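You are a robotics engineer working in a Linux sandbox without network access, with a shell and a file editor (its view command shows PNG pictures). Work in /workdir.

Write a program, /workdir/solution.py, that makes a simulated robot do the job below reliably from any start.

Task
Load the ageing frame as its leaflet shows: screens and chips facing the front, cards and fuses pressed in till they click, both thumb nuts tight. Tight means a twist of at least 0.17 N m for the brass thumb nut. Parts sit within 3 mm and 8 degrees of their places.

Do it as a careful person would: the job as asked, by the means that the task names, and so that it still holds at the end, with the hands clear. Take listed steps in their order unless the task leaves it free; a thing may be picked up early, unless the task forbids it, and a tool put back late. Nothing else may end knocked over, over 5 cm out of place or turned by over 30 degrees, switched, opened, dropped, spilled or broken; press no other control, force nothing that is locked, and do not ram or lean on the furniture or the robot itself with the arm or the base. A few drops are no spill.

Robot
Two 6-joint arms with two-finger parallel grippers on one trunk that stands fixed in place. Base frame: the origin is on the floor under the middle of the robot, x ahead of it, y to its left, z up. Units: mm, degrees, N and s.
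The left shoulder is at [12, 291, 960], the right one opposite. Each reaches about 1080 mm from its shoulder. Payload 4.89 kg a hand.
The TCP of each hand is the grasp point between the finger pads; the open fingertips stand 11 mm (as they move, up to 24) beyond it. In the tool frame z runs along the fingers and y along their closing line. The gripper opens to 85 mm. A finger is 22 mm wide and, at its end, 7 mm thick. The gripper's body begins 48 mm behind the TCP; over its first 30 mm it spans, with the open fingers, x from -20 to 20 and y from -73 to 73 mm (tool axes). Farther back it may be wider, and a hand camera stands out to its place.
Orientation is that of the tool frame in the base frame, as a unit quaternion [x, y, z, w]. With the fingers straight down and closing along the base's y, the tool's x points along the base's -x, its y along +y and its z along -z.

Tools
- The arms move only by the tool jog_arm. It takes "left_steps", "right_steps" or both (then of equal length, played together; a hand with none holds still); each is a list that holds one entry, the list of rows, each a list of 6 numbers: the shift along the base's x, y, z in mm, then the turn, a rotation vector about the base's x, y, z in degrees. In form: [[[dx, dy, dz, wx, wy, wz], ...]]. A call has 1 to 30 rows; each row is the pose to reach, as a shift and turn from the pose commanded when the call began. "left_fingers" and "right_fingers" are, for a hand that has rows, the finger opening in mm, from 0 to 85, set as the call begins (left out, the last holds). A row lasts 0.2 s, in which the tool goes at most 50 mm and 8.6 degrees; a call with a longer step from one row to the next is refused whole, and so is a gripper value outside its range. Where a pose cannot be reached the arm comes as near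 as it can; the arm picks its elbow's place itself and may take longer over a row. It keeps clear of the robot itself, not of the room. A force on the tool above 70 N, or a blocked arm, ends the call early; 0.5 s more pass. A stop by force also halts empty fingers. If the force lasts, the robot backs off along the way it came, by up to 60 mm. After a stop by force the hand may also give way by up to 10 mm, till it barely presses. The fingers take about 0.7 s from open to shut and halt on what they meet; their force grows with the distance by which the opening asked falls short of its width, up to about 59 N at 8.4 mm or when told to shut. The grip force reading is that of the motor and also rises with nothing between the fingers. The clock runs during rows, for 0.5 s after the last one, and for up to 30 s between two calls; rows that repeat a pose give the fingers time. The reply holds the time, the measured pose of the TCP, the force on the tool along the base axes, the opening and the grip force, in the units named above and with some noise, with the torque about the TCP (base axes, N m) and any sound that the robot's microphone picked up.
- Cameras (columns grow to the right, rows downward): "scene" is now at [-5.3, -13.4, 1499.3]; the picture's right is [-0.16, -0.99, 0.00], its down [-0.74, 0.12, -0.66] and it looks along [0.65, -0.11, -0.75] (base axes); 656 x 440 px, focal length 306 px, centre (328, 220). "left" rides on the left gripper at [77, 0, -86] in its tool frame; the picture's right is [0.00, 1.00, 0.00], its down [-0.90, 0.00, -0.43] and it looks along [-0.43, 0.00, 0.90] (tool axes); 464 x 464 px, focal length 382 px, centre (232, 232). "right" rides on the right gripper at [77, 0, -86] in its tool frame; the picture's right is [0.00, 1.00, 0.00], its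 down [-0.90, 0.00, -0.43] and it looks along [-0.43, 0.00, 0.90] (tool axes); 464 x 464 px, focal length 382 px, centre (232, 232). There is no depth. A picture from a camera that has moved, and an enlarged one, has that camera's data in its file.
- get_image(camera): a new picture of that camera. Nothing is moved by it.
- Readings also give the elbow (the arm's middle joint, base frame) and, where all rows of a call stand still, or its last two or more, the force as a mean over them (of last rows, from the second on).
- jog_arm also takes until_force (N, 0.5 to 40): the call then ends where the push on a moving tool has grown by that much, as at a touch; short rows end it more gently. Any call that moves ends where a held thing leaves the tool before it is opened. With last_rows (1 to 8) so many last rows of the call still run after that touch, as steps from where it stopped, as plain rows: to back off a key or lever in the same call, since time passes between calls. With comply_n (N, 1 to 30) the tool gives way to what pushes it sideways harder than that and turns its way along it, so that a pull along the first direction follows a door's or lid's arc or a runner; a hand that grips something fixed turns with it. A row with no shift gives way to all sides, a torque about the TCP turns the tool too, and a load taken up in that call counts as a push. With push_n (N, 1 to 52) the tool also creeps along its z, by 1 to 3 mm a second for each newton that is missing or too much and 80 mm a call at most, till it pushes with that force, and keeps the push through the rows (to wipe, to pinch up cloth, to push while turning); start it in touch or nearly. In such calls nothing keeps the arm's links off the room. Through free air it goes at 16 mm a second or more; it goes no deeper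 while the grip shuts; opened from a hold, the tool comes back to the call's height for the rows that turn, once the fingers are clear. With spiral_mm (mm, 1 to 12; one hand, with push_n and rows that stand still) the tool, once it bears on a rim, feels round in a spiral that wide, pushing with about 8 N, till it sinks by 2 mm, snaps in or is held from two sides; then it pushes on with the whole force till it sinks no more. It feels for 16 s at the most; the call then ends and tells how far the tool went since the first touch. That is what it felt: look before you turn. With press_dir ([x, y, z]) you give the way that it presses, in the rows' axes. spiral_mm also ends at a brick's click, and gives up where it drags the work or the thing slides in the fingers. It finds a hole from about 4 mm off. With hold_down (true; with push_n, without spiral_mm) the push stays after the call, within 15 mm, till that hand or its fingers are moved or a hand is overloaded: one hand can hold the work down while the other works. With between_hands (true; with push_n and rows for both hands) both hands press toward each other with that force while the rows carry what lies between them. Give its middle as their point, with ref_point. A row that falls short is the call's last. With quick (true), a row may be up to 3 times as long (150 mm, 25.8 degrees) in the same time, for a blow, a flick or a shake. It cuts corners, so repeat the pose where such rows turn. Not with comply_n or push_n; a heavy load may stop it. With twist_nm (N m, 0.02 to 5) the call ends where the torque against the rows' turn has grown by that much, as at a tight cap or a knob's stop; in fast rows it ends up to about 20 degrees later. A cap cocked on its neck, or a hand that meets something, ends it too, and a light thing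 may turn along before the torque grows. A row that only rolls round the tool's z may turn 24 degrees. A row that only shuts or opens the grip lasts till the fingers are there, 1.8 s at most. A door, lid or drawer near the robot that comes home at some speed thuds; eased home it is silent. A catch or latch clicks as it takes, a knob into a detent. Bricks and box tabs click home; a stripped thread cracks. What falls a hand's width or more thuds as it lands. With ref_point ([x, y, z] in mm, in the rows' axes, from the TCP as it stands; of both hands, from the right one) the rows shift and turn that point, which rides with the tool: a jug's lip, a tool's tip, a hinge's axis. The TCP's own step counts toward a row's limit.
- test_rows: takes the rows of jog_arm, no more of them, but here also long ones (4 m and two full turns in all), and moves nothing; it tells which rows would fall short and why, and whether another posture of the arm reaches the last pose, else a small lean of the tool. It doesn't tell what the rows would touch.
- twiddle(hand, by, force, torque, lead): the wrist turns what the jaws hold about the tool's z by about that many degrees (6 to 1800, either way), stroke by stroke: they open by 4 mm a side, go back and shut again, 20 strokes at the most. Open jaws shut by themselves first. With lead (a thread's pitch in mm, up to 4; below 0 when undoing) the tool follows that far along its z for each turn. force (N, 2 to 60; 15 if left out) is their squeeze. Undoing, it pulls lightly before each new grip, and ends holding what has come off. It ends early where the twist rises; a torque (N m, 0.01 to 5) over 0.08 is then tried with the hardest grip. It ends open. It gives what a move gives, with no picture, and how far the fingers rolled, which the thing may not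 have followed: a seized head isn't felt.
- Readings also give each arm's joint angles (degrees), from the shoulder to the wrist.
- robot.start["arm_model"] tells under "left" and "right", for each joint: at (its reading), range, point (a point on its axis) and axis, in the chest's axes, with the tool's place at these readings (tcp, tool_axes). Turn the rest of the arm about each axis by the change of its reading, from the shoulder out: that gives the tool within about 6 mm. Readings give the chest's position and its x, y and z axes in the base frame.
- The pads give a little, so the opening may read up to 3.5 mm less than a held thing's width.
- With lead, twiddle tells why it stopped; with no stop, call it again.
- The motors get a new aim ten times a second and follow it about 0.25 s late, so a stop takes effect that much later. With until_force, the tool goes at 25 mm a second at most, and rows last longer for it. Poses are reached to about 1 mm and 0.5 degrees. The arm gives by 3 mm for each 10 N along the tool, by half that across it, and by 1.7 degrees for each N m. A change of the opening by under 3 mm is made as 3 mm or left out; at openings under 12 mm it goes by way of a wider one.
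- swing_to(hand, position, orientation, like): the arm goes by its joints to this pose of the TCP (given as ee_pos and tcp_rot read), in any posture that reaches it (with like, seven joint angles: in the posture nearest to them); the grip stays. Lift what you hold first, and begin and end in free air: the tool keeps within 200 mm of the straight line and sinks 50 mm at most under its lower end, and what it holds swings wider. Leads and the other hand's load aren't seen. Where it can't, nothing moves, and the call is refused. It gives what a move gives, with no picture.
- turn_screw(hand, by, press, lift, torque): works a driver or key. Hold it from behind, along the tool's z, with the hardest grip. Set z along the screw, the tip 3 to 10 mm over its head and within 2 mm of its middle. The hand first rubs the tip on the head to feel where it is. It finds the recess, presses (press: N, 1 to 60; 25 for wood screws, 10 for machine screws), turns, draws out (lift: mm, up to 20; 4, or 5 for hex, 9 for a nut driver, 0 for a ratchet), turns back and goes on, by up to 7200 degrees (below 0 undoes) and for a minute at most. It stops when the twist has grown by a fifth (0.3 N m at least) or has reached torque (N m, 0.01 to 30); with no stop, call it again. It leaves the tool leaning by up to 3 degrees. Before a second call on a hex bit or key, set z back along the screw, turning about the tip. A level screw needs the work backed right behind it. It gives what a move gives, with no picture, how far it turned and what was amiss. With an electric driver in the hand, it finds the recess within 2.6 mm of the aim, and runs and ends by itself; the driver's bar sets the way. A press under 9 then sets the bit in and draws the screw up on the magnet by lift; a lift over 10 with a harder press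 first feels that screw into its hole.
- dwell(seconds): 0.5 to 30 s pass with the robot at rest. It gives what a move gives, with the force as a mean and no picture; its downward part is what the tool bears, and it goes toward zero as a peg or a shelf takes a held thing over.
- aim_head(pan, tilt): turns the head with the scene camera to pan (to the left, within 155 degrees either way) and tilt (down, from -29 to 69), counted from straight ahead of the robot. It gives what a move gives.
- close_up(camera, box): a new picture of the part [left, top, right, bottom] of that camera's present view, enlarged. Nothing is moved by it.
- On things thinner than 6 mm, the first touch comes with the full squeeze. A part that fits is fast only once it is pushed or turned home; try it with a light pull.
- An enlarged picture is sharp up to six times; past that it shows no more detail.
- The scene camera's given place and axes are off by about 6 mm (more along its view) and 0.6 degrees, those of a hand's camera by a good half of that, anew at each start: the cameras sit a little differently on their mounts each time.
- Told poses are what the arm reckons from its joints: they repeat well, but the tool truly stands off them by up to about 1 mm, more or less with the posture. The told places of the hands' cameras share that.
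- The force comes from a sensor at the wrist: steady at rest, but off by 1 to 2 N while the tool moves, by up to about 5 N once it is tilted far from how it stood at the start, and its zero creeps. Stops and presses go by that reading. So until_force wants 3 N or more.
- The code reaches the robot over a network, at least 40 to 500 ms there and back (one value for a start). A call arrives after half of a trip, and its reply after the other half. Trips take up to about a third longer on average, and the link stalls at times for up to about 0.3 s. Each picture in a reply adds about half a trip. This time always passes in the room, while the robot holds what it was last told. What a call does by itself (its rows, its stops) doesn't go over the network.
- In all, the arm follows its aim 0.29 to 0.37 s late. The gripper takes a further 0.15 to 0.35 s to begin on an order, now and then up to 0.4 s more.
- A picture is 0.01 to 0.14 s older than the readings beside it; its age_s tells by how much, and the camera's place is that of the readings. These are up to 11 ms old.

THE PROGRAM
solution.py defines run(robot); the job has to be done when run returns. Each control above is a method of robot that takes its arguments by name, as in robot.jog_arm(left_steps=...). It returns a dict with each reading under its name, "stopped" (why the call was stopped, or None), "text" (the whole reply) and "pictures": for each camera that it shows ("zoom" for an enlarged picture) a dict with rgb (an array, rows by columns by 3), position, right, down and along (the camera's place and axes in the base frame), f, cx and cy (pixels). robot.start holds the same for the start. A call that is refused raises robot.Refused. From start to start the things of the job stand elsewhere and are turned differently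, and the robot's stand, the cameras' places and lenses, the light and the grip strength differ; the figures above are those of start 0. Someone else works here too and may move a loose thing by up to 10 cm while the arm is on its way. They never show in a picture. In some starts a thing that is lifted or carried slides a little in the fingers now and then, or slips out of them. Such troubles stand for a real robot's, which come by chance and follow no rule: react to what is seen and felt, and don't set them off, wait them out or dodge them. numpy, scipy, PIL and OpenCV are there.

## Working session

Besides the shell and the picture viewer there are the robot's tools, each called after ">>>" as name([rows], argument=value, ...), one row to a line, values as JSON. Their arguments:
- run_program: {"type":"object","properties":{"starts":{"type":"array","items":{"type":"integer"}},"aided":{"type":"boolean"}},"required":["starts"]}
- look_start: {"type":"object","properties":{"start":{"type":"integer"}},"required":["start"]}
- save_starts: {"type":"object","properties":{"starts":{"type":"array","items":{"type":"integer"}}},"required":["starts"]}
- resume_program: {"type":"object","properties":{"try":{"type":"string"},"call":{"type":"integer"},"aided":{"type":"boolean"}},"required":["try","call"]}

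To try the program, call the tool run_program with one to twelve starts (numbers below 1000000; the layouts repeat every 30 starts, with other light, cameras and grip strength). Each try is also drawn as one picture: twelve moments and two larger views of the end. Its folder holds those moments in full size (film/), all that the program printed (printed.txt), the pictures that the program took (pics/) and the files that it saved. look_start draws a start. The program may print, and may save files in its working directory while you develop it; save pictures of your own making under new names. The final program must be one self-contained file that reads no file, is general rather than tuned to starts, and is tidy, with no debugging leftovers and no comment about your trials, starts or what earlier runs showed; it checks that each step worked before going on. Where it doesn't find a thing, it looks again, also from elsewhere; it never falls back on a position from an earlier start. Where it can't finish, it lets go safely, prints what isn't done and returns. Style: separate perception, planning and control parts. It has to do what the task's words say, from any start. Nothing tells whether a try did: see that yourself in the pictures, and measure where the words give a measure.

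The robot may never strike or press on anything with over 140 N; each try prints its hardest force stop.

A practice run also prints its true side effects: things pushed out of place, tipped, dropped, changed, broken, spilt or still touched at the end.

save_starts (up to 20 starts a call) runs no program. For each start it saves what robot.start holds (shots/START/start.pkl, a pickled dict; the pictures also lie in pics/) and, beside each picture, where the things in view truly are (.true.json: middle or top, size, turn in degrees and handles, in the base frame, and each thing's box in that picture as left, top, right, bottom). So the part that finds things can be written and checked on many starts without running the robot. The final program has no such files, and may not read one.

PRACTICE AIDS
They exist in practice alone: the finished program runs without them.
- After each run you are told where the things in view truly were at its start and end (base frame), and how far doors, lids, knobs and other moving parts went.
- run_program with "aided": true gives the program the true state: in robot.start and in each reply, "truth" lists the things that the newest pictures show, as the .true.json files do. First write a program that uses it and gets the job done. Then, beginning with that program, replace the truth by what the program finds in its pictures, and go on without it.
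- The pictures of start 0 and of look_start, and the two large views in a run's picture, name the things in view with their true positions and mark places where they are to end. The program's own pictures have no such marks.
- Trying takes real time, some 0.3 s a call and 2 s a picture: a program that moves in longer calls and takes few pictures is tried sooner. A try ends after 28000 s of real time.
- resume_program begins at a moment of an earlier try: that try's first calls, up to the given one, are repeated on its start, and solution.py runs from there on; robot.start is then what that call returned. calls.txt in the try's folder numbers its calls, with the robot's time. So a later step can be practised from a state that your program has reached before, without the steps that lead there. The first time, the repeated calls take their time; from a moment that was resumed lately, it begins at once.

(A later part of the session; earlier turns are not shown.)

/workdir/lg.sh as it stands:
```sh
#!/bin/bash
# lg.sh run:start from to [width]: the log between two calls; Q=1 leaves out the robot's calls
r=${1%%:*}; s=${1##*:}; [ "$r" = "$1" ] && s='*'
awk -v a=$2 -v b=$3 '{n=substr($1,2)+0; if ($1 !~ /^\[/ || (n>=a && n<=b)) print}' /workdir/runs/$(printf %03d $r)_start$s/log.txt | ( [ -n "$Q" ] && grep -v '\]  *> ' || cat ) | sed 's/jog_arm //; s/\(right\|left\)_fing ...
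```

```bash
cd /workdir && Q=1 ./lg.sh 17:0 0 500 170 | cut -d' ' -f3-
```

```text
side cmd [0. 0.15 0. 0. 0. 0. ] got [ 0. 0. -0.1] [0. 0. 0.]
side cmd [0. 0.3 0. 0. 0. 0. ] got [ 0. 0. -0.1] [0. 0. 0.]
side cmd [0. 0.45 0. 0. 0. 0. ] got [ 0. 0. -0.1] [0. 0. 0.]
side cmd [0. 0.6 0. 0. 0. 0. ] got [ 0. 0. -0.1] [0. 0. 0.]
side cmd [0. 0.75 0. 0. 0. 0. ] got [ 0. 0. -0.1] [0. 0. 0.]
side cmd [0. 0.9 0. 0. 0. 0. ] got [0. 0. 0.] [0. 0. 0.]
side cmd [0. 1.05 0. 0. 0. 0. ] got [0. 1.1 0.1] [0. 0. 0.]
side cmd [0. 1.2 0. 0. 0. 0. ] got [0. 1.1 0.1] [0. 0. 0.]
side cmd [0. 1.35 0. 0. 0. 0. ] got [0. 1.1 0.1] [0. 0. 0.]
side cmd [0. 1.5 0. 0. 0. 0. ] got [0. 1.1 0.1] [0. 0. 0.]
side cmd [0. 1.65 0. 0. 0. 0. ] got [0. 1.1 0.1] [0. 0. 0.]
side cmd [0. 1.8 0. 0. 0. 0. ] got [0. 1.1 0.1] [0. 0. 0.]
side cmd [0. 1.95 0. 0. 0. 0. ] got [0. 1.1 0.1] [0. 0. 0.]
side cmd [0. 2.1 0. 0. 0. 0. ] got [0. 1.1 0.1] [0. 0. 0.]
side cmd [0. 2.25 0. 0. 0. 0. ] got [0.1 1.1 0.1] [0. 0. 0.]
side cmd [0. 2.4 0. 0. 0. 0. ] got [0.1 1.1 0.1] [0. 0. 0.]
side cmd [0. 2.25 0. 0. 0. 0. ] got [0.1 1.1 0.1] [0. 0. 0.]
side cmd [0. 2.1 0. 0. 0. 0. ] got [0.1 1.1 0.1] [0. 0. 0.]
side cmd [0. 1.95 0. 0. 0. 0. ] got [0.1 1.1 0.1] [0. 0. 0.]
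side cmd [0. 1.8 0. 0. 0. 0. ] got [0. 1.1 0.1] [0. 0. 0.]
side cmd [0. 1.65 0. 0. 0. 0. ] got [0. 1.1 0.1] [0. 0. 0.]
side cmd [0. 1.5 0. 0. 0. 0. ] got [0. 1.1 0.1] [0. 0. 0.]
side cmd [0. 1.35 0. 0. 0. 0. ] got [0. 1.1 0.1] [0. 0. 0.]
side cmd [0. 1.2 0. 0. 0. 0. ] got [0. 1.1 0.1] [0. 0. 0.]
side cmd [0. 1.05 0. 0. 0. 0. ] got [0. 1.1 0.1] [0. 0. 0.]
side cmd [0. 0.9 0. 0. 0. 0. ] got [0. 1.1 0.1] [0. 0. 0.]
side cmd [0. 0.75 0. 0. 0. 0. ] got [0.1 1.1 0.1] [0. 0. 0.]
side cmd [0. 0.6 0. 0. 0. 0. ] got [-0.3 0.1 0. ] [0. 0. 0.]
side cmd [0. 0.45 0. 0. 0. 0. ] got [-0.3 0.1 0. ] [0. 0. 0.]
side cmd [0. 0.3 0. 0. 0. 0. ] got [-0.3 0.1 0. ] [0. 0. 0.]
side cmd [0. 0.15 0. 0. 0. 0. ] got [-0.3 0.1 0. ] [0. 0. 0.]
side cmd [0. 0. 0. 0. 0. 0.] got [-0.3 0.1 0. ] [0. 0. 0.]
side cmd [0. 0. 0. 0.1 0. 0. ] got [-0.3 0.1 0. ] [0. 0. 0.]
side cmd [0. 0. 0. 0.2 0. 0. ] got [-0.3 0.1 0. ] [0. 0. 0.]
side cmd [0. 0. 0. 0.3 0. 0. ] got [-0.3 0.1 0. ] [0. 0. 0.]
side cmd [0. 0. 0. 0.4 0. 0. ] got [-0.3 0.1 0. ] [0. 0. 0.]
side cmd [0. 0. 0. 0.5 0. 0. ] got [-0.3 0.1 0. ] [0. 0. 0.]
side cmd [0. 0. 0. 0.6 0. 0. ] got [-0.3 0. 0. ] [ 0.47 -0.07 -0. ]
side cmd [0. 0. 0. 0.7 0. 0. ] got [-0.3 0. 0. ] [ 0.47 -0.07 -0. ]
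side cmd [0. 0. 0. 0.8 0. 0. ] got [-0.3 0. 0. ] [ 0.47 -0.07 -0. ]
side cmd [0. 0. 0. 0.9 0. 0. ] got [-0.3 0. 0. ] [ 0.47 -0.07 -0. ]
side cmd [0. 0. 0. 1. 0. 0.] got [-0.3 0. 0. ] [ 0.47 -0.07 -0. ]
side cmd [0. 0. 0. 0.9 0. 0. ] got [-0.3 0. 0. ] [ 0.47 -0.07 -0. ]
side cmd [0. 0. 0. 0.8 0. 0. ] got [-0.3 0. 0. ] [ 0.47 -0.07 -0. ]
side cmd [0. 0. 0. 0.7 0. 0. ] got [-0.3 0. 0. ] [ 0.47 -0.07 -0. ]
side cmd [0. 0. 0. 0.6 0. 0. ] got [-0.3 0. 0. ] [ 0.47 -0.07 -0. ]
side cmd [0. 0. 0. 0.5 0. 0. ] got [-0.3 0. 0. ] [ 0.47 -0.07 -0. ]
side cmd [0. 0. 0. 0.4 0. 0. ] got [-0.3 0. 0. ] [ 0.47 -0.07 -0. ]
side cmd [0. 0. 0. 0.3 0. 0. ] got [-0.3 0.2 0. ] [0. 0. 0.]
side cmd [0. 0. 0. 0.2 0. 0. ] got [-0.3 0.1 0. ] [0. 0. 0.]
side cmd [0. 0. 0. 0.1 0. 0. ] got [-0.3 0.1 0. ] [0. 0. 0.]
side cmd [0. 0. 0. 0. 0. 0.] got [-0.3 0.1 0. ] [0. 0. 0.]
return cmd [0. 0. 0. 0. 0. 0.] got [0. 0.1 0. ] [0. 0. 0.]
return cmd [0. 0. 0. 0. 0. 0.] got [0.1 0.1 0.4] [-0.19 -0.17 0.11]
return cmd [0. 0. 0. 0. 0. 0.] got [-0.1 -0.1 -0.1] [-0.09 -0.21 0. ]
return cmd [0. 0. 0. 0. 0. 0.] got [-0.1 0.1 -0.1] [-0.24 -0.27 0. ]
return cmd [0. 0.2 0. 0. 0. 0. ] got [-0.1 0.3 -0.2] [-0.28 -0.38 -0.15]
return cmd [0. 0.4 0. 0. 0. 0. ] got [-0.3 0.6 0. ] [-0.09 -0.21 -0.15]
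return cmd [0. 0.6 0. 0. 0. 0. ] got [-0.1 1. -0.1] [-0.19 -0.17 0. ]
return cmd [0. 0.8 0. 0. 0. 0. ] got [ 0.1 1.1 -0.3] [-0.09 -0.21 0. ]
return cmd [0. 1. 0. 0. 0. 0.] got [ 0.2 1.2 -0.1] [-0.15 -0.06 0. ]
return cmd [0. 1.2 0. 0. 0. 0. ] got [-0.2 1.7 0.1] [-0.26 -0.02 -0.15]
return cmd [0. 1.4 0. 0. 0. 0. ] got [0. 1.5 0.1] [-0.24 -0.27 -0.26]
return cmd [0. 1.6 0. 0. 0. 0. ] got [ 0. 1.6 -0.1] [-0.3 -0.12 -0.25]
```

```bash
cd /workdir && ./lg.sh 14:9 0 500 330 | sed -n '/MOVE clamp/,/MOVE cradle 2/p' | grep -v 'as taken\|f:85\|f:26\|f:33' | cut -c1-330 | head -70; grep -h seated runs/014_start*/log.txt runs/015*/log.txt | cut -c1-80 | awk '{print $NF, $0}' | head -0;  grep -h 'seated' runs/014_start9/log.txt | cut -c1-90
```

```text
[197 400s] MOVE clamp bar seat right ((0, 0, 1), 0, 0, 5) 0.29 from [-34.59 150.24 -28.01 -0.01 0.07 3.19]
[199 403s] inspect clamp bar 0 [-34.97 151.05 -28. -0.01 0.07 3.03] moved [ 0.3 0.83 0.01 0. 0. -0.15] 1 108
[202 409s] > r 6 {until_force:5} [836.7 -53.7 771.6] F [-0.4 -0.4 -0.3] M [ 0.04 -0.04 0.01] w 26.30 g 0 
[203 411s] > r 4 {until_force:4} [837.1 -52.9 765.4] F [-0.1 -0.6 -0.5] M [0.08 0. 0. ] w 26.30 g 0 
[204 413s] > r 1 {f:0} [837. -53. 765.5] F [ 0.5 -0.8 -0.3] M [ 0. -0.01 -0.02] w 15.90 g 68.80 
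[204 413s] take False -0.37 15.90 [-0.07 -0.36 -0.27] [0.46 0.27 0.2 ]
[205 415s] > r 5 {} [836.7 -52.9 779.6] F [ 0.1 -0.6 -1.2] M [ 0.08 0.04 -0.01] w 15.90 g 68.80 
[206 417s] > r 7 {} [ 799.9 -140.8 862.4] F [ 0. -0.3 -1.5] M [ 0.02 0.01 -0.02] w 15.90 g 68.80 
[208 417s] in hand [-0.38 0.35 0.74 0.09 0.08 -0.32] 0.98 114
[209 420s] > r 2 {} [ 799.1 -139.3 860. ] F [ 0.1 -0.5 -1.4] M [0.06 0.02 0. ] w 15.90 g 69.30 
[210 422s] > r 3 {} [ 798.8 -140.6 856.5] F [ 0.6 -0.4 -1.1] M [0.06 0.1 0.01] w 15.90 g 68.70 
[210 422s] above [-0.04 62.75 62.26 0.06 0.28 0.21]
[211 427s] > r 21 {until_force:4} [ 799.1 -140.1 838.6] F [-0.1 -0.8 0.3] M [0.18 0.14 0.04] w 15.90 g 68.70 stopped in row 21 (right hand): touch
[211 427s] contact [-0.02 63.21 44.36 -0.17 -0.06 -0.16]
[213 431s] > r 6 {} [ 799.2 -140.1 863.4] F [ 0.1 -0.6 -0.6] M [ 0.08 0.02 -0.02] w 25.90 g 0 
[215 433s] seated [ 0.3 62.92 43.35 -0. -0.08 -0.31] 0.99 (([ 0.04 62.2 48.23], (813, 821), -45, 0))
[215 433s] MOVE thumb nut 1 seat right ((0, 0, 4.50), 0, 0, 5) 0.05 from [ -25.71 -141.3 -28. 0. -0. 45.25]
[217 437s] inspect thumb nut 0 [ -26.37 -141.97 -27.98 -0. -0. 44.76] moved [-0.94 -0. 0.02 -0. -0. -0.49] 0.98 162
[220 444s] > r 7 {until_force:5} [ 636.5 -267.2 774.4] F [ 0.2 -0.6 -0.1] M [0.06 0.05 0. ] w 33.70 g 0.10 
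[221 446s] > r 4 {until_force:4} [ 636.8 -267.4 769.9] F [ 0.1 -0.3 -0.3] M [0.02 0.02 0. ] w 33.70 g 0 
[222 448s] > r 1 {f:0} [ 636.8 -267.4 770. ] F [ 0. -0.3 0. ] M [0.02 0.01 0. ] w 24.10 g 68.90 
[222 448s] take False 0.82 24.10 [0.43 0.17 0.92] [ 0. -0. -0.06]
[223 450s] > r 5 {} [ 636.6 -267.2 783.7] F [-0.1 -0.4 -1.3] M [ 0.03 0.01 -0.02] w 24.10 g 68.20 
[224 453s] > r 10 {} [704.9 -46.6 866. ] F [ 0. -0.9 -0.8] M [ 0.09 0. -0.02] w 24.10 g 68.60 
[226 453s] in hand [-0.09 -0.46 -0.63 -0.03 -1.91 0. ] 0.90 154
[227 456s] > r 3 {} [706.8 -46.1 862.9] F [ 0. -0.6 -0.8] M [ 0.06 0.03 -0.01] w 24.10 g 68.50 
[228 458s] > r 3 {} [707. -46. 860.9] F [-0.2 -0.2 -0.6] M [ 0. -0.01 -0.01] w 24.10 g 69.20 
[228 458s] above [-132.58 63.71 63.55 -0.02 0.16 45.27]
[229 460s] > r 15 {until_force:4} [707.2 -46. 860. ] F [ 0.2 -0.2 0. ] M [-0.03 -0.05 -0.01] w 24.10 g 68.40 stopped in row 4 (right hand): touch
[229 460s] contact [-132.44 63.85 62.65 -0.02 0.16 45.27]
[230 461s] > r 3 {} [707. -46. 865.6] F [-0.1 -0.3 -1.2] M [ 0.03 0. -0.03] w 24.10 g 68.80 
[232 461s] in hand [ 0.37 0.44 0.1 -0.03 -0.2 0. ] 0.96 138
[233 464s] > r 2 {} [707.2 -46.2 863.5] F [ 0. -0.4 -0.7] M [ 0.04 0.02 -0.02] w 24.10 g 68.40 
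[234 466s] > r 4 {} [705.7 -46.9 860.9] F [ 0. -0.2 1.2] M [ 0.02 0. -0.03] w 24.10 g 68.60 
[234 466s] above [-133.43 62.23 63.47 0.07 -0.03 44.8 ]
[235 468s] > r 15 {until_force:4} [705.7 -47. 860.9] F [-0.3 -0.4 0.3] M [ 0.05 -0.02 -0.01] w 24.10 g 69.20 stopped in row 4 (right hand): touch
[235 468s] contact [-133.36 62.16 63.47 0.07 -0.03 44.8 ]
[236 470s] > r 3 {} [705.9 -46.9 865.6] F [ 0. -0.4 -1.1] M [ 0.04 0.02 -0.03] w 24.10 g 68.80 
[238 470s] in hand [ 0.22 -0.05 -0.04 -0. -0.22 0. ] 0.99 139
[239 473s] > r 3 {} [707.1 -46. 863.1] F [ 0.2 -0.4 -0.9] M [ 0.04 0.04 -0.03] w 24.10 g 68.60 
[240 474s] > r 3 {} [707. -46. 860.2] F [ 0.3 -0.5 -0.3] M [ 0.03 0.04 -0.02] w 24.10 g 68.30 
[240 474s] above [-133.23 63.7 62.8 0.32 -0.3 45.26]
[241 477s] > r 14 {until_force:4} [707.2 -46.6 856.8] F [ 0.1 -0.5 0.4] M [ 0.06 0.03 -0.03] w 24.10 g 68.60 stopped in row 7 (right hand): touch
[241 477s] contact [-132.79 63.38 59.41 0.34 -0.04 44.91]
[242 541s] > twiddle r 0 {hand:right, by:1800, force:20, torque:0.25, lead:1} [705.6 -46.2 853. ] F [ 0.3 -1. 0. ] M [ 0.12 0.05 -0.02] w 35.90 g 0.10 fingers rolled: 1030.0 | strokes: 7
[242 541s] twiddle None {stopped:None, time_s:541, head pan, tilt:(-13.30, 47.30), fingers rolled:1030, strokes:7} [-133.81 63.78 55.58 -3.3 -1.36 -85.6 ]
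[243 605s] > twiddle r 0 {hand:right, by:1800, force:20, torque:0.25, lead:1} [705.8 -47.8 850.1] F [-0.2 -0.6 -0.6] M [ 0.08 0. -0.03] w 34 g 0.20 fingers rolled: 900.0 | strokes: 6
[243 605s] twiddle None {stopped:None, time_s:604.90, head pan, tilt:(-13.30, 47.30), fingers rolled:900, strokes:6} [-132.37 62.91 52.67 -2.86 -1.45 -85.97]
[244 640s] > twiddle r 0 {hand:right, by:1800, force:20, torque:0.25, lead:1} [705.8 -46.8 849.6] F [-0.3 -0.7 -0.2] M [ 0.09 -0.03 -0.03] w 34 g 0.10 fingers rolled: 202.0 | strokes: 4 | stopped: the twist at the wrist rose to the torque asked for
[244 640s] twiddle the twist at the wrist rose to the torque asked for {stopped:the twist at the wrist rose to the torque asked for, time_s:639.60, head pan, tilt:(-13.30, 47.30), fingers rolled:202, strokes:4} [-133.13 62.43 52.19 1.22 -0.68 65.65]
[246 643s] > r 6 {} [705.6 -46.8 874.3] F [-0.1 -0.6 -0.3] M [ 0.07 -0.01 -0.04] w 34 g 0 
[248 645s] seated [-132.81 63.35 53.86 0.01 -0.14 44.97] 0.96 ()
[248 645s] MOVE thumb nut 2 seat right ((0, 0, 4.50), 0, 0, 5) 0.02 from [ 67.56 -138.8 -28. 0. -0. 45.12]
[250 649s] inspect thumb nut 0 [ 66.76 -139.63 -27.98 0. -0. 45.01] moved [-1.15 -0.03 0.02 0. 0. -0.11] 0.97 162
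[253 655s] > r 6 {until_force:5} [ 704.7 -330.8 775. ] F [ 0.4 -0.4 0. ] M [ 0.06 0.06 -0.02] w 33.70 g 0 
[254 657s] > r 4 {until_force:4} [ 703.8 -331.6 769.2] F [ 0.2 -0.6 -0.3] M [ 0.08 0.02 -0.02] w 33.70 g 0 
[255 659s] > r 1 {f:0} [ 703.9 -331.6 769.2] F [ 0.3 -0.8 0. ] M [ 0.08 0.04 -0.03] w 21.80 g 69.10 
[255 659s] take False 0.12 21.80 [-0.19 0.4 0.12] [-0. 0.34 0.26]
[257 663s] > r 6 {} [ 704. -331.7 794.4] F [-0.3 -0.5 -0.5] M [ 0.06 -0.04 -0.03] w 34 g 0.10 
[257 663s] MISHAP thumb nut 2 the fingers didn't get hold of it
[257 663s] MOVE thumb nut 2 seat right ((0, 0, 4.50), 330, 0, 5) 1.09 from [ 66.76 -139.63 -27.98 0. -0. 45.01]
[259 665s] inspect thumb nut 0 [ 67.56 -140.08 -27.97 0. 0. 45.62] moved [ 0.24 -0.88 0.02 0. 0. 0.61] 0.96 153
[262 672s] > r 7 {until_force:5} [ 703.8 -332.2 775.2] F [-0.4 -0.7 0.2] M [ 0.08 -0.05 -0.03] w 33.70 g 0.10 
[263 674s] > r 5 {until_force:4} [ 704.3 -332. 768.9] F [-0.3 -0.5 0.2] M [ 0.05 -0.03 -0.03] w 33.70 g 0.10 
[264 676s] > r 1 {f:0} [ 704.7 -332.1 768.8] F [-0.1 -0.8 0. ] M [ 0.07 -0.03 -0.03] w 23.70 g 68.70 
[264 676s] take False -0.20 23.70 [ 0.33 -0.17 -0.3 ] [0.06 0.22 0.34]
[265 678s] > r 5 {} [ 704.6 -331.9 782.5] F [ 0.1 -0.8 -0.6] M [ 0.1 0.03 -0.05] w 23.70 g 68.80 
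[266 681s] > r 10 {} [ 893.7 -233.9 865.4] F [-0.1 -0.9 -0.6] M [ 0.1 -0.01 -0.03] w 23.70 g 68.40 
[268 681s] in hand [-0.54 0.03 -0.5 -0.02 -0.66 0.01] 0.83 121
[269 684s] > r 3 {} [ 895.1 -234.2 862.3] F [-0.1 -0.5 -0.4] M [ 0.06 0. -0.03] w 23.70 g 68.70 
[37 80s] seated [-88.46  63.29   0.62  -0.05   0.52  -0.12] 0.99 (([-87.64  63.9   21.23],
[56 117s] seated [-32.45  63.24   0.79   0.19   0.42  -0.08] 0.99 (([-31.78  63.01  21.23]
[75 153s] seated [12.01 62.87  0.45  0.05  0.2  -0.09] 0.99 (([12.06 62.87 21.23], (768.00
[94 190s] seated [56.8  63.01  0.73  0.06 -0.04 -0.03] 0.94 (([55.9  62.72 21.23], (768.00
[113 228s] seated [100.8   62.94   1.9    0.01  -0.44   0.35] 1.00 (([99.74 62.58 21.23], 
[134 274s] seated [-31.2   23.32   0.66   0.04  -0.86   0.05] 1.00 (([-31.2   22.7   10.23
[155 317s] seated [12.83 23.13  0.65  0.07 -0.87  0.09] 1.00 (([12.64 22.56 10.23], (769.0
[176 358s] seated [56.94 22.94  0.75  0.01 -0.91  0.09] 1.00 (([56.48 22.42 10.23], (769.0
[197 400s] seated [100.86  22.05   0.05  -1.53  -0.58  -0.32] 1.00 (([100.32  22.27  10.23
[215 433s] seated [ 0.3  62.92 43.35 -0.   -0.08 -0.31] 0.99 (([ 0.04 62.2  48.23], (813.0
[248 645s] seated [-132.81   63.35   53.86    0.01   -0.14   44.97] 0.96 ()
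[278 857s] seated [133.61  62.64  53.56  -0.27   0.06  90.05] 0.84 ()
[296 892s] seated [ 68.79 -20.78  -1.04   0.18  -0.77   0.3 ] 0.99 (([ 68.36 -20.76  25.23
[314 926s] seated [-67.31 -20.73  -1.12   0.29  -0.58   0.35] 1.00 (([-68.11 -21.02  25.23
[332 967s] seated [ 68.41 -68.6   -1.06   0.22  -0.57   0.08] 1.00 (([ 68.2  -68.84  25.23
[350 1001s] seated [-67.33 -68.76  -0.98   0.14  -0.63   0.3 ] 0.99 (([-68.27 -69.1   25.2
[368 1035s] seated [ 61.33 -19.92   5.46   0.06  -0.49   0.21] 0.92 ()
[386 1070s] seated [-75.3  -20.35   4.76   0.32  -0.59   0.4 ] 0.90 ()
[404 1103s] seated [ 61.65 -68.25   5.01   0.25  -0.5    0.58] 0.90 ()
[422 1137s] seated [-74.92 -67.99   5.19   0.19  -0.55   0.24] 0.88 ()
```

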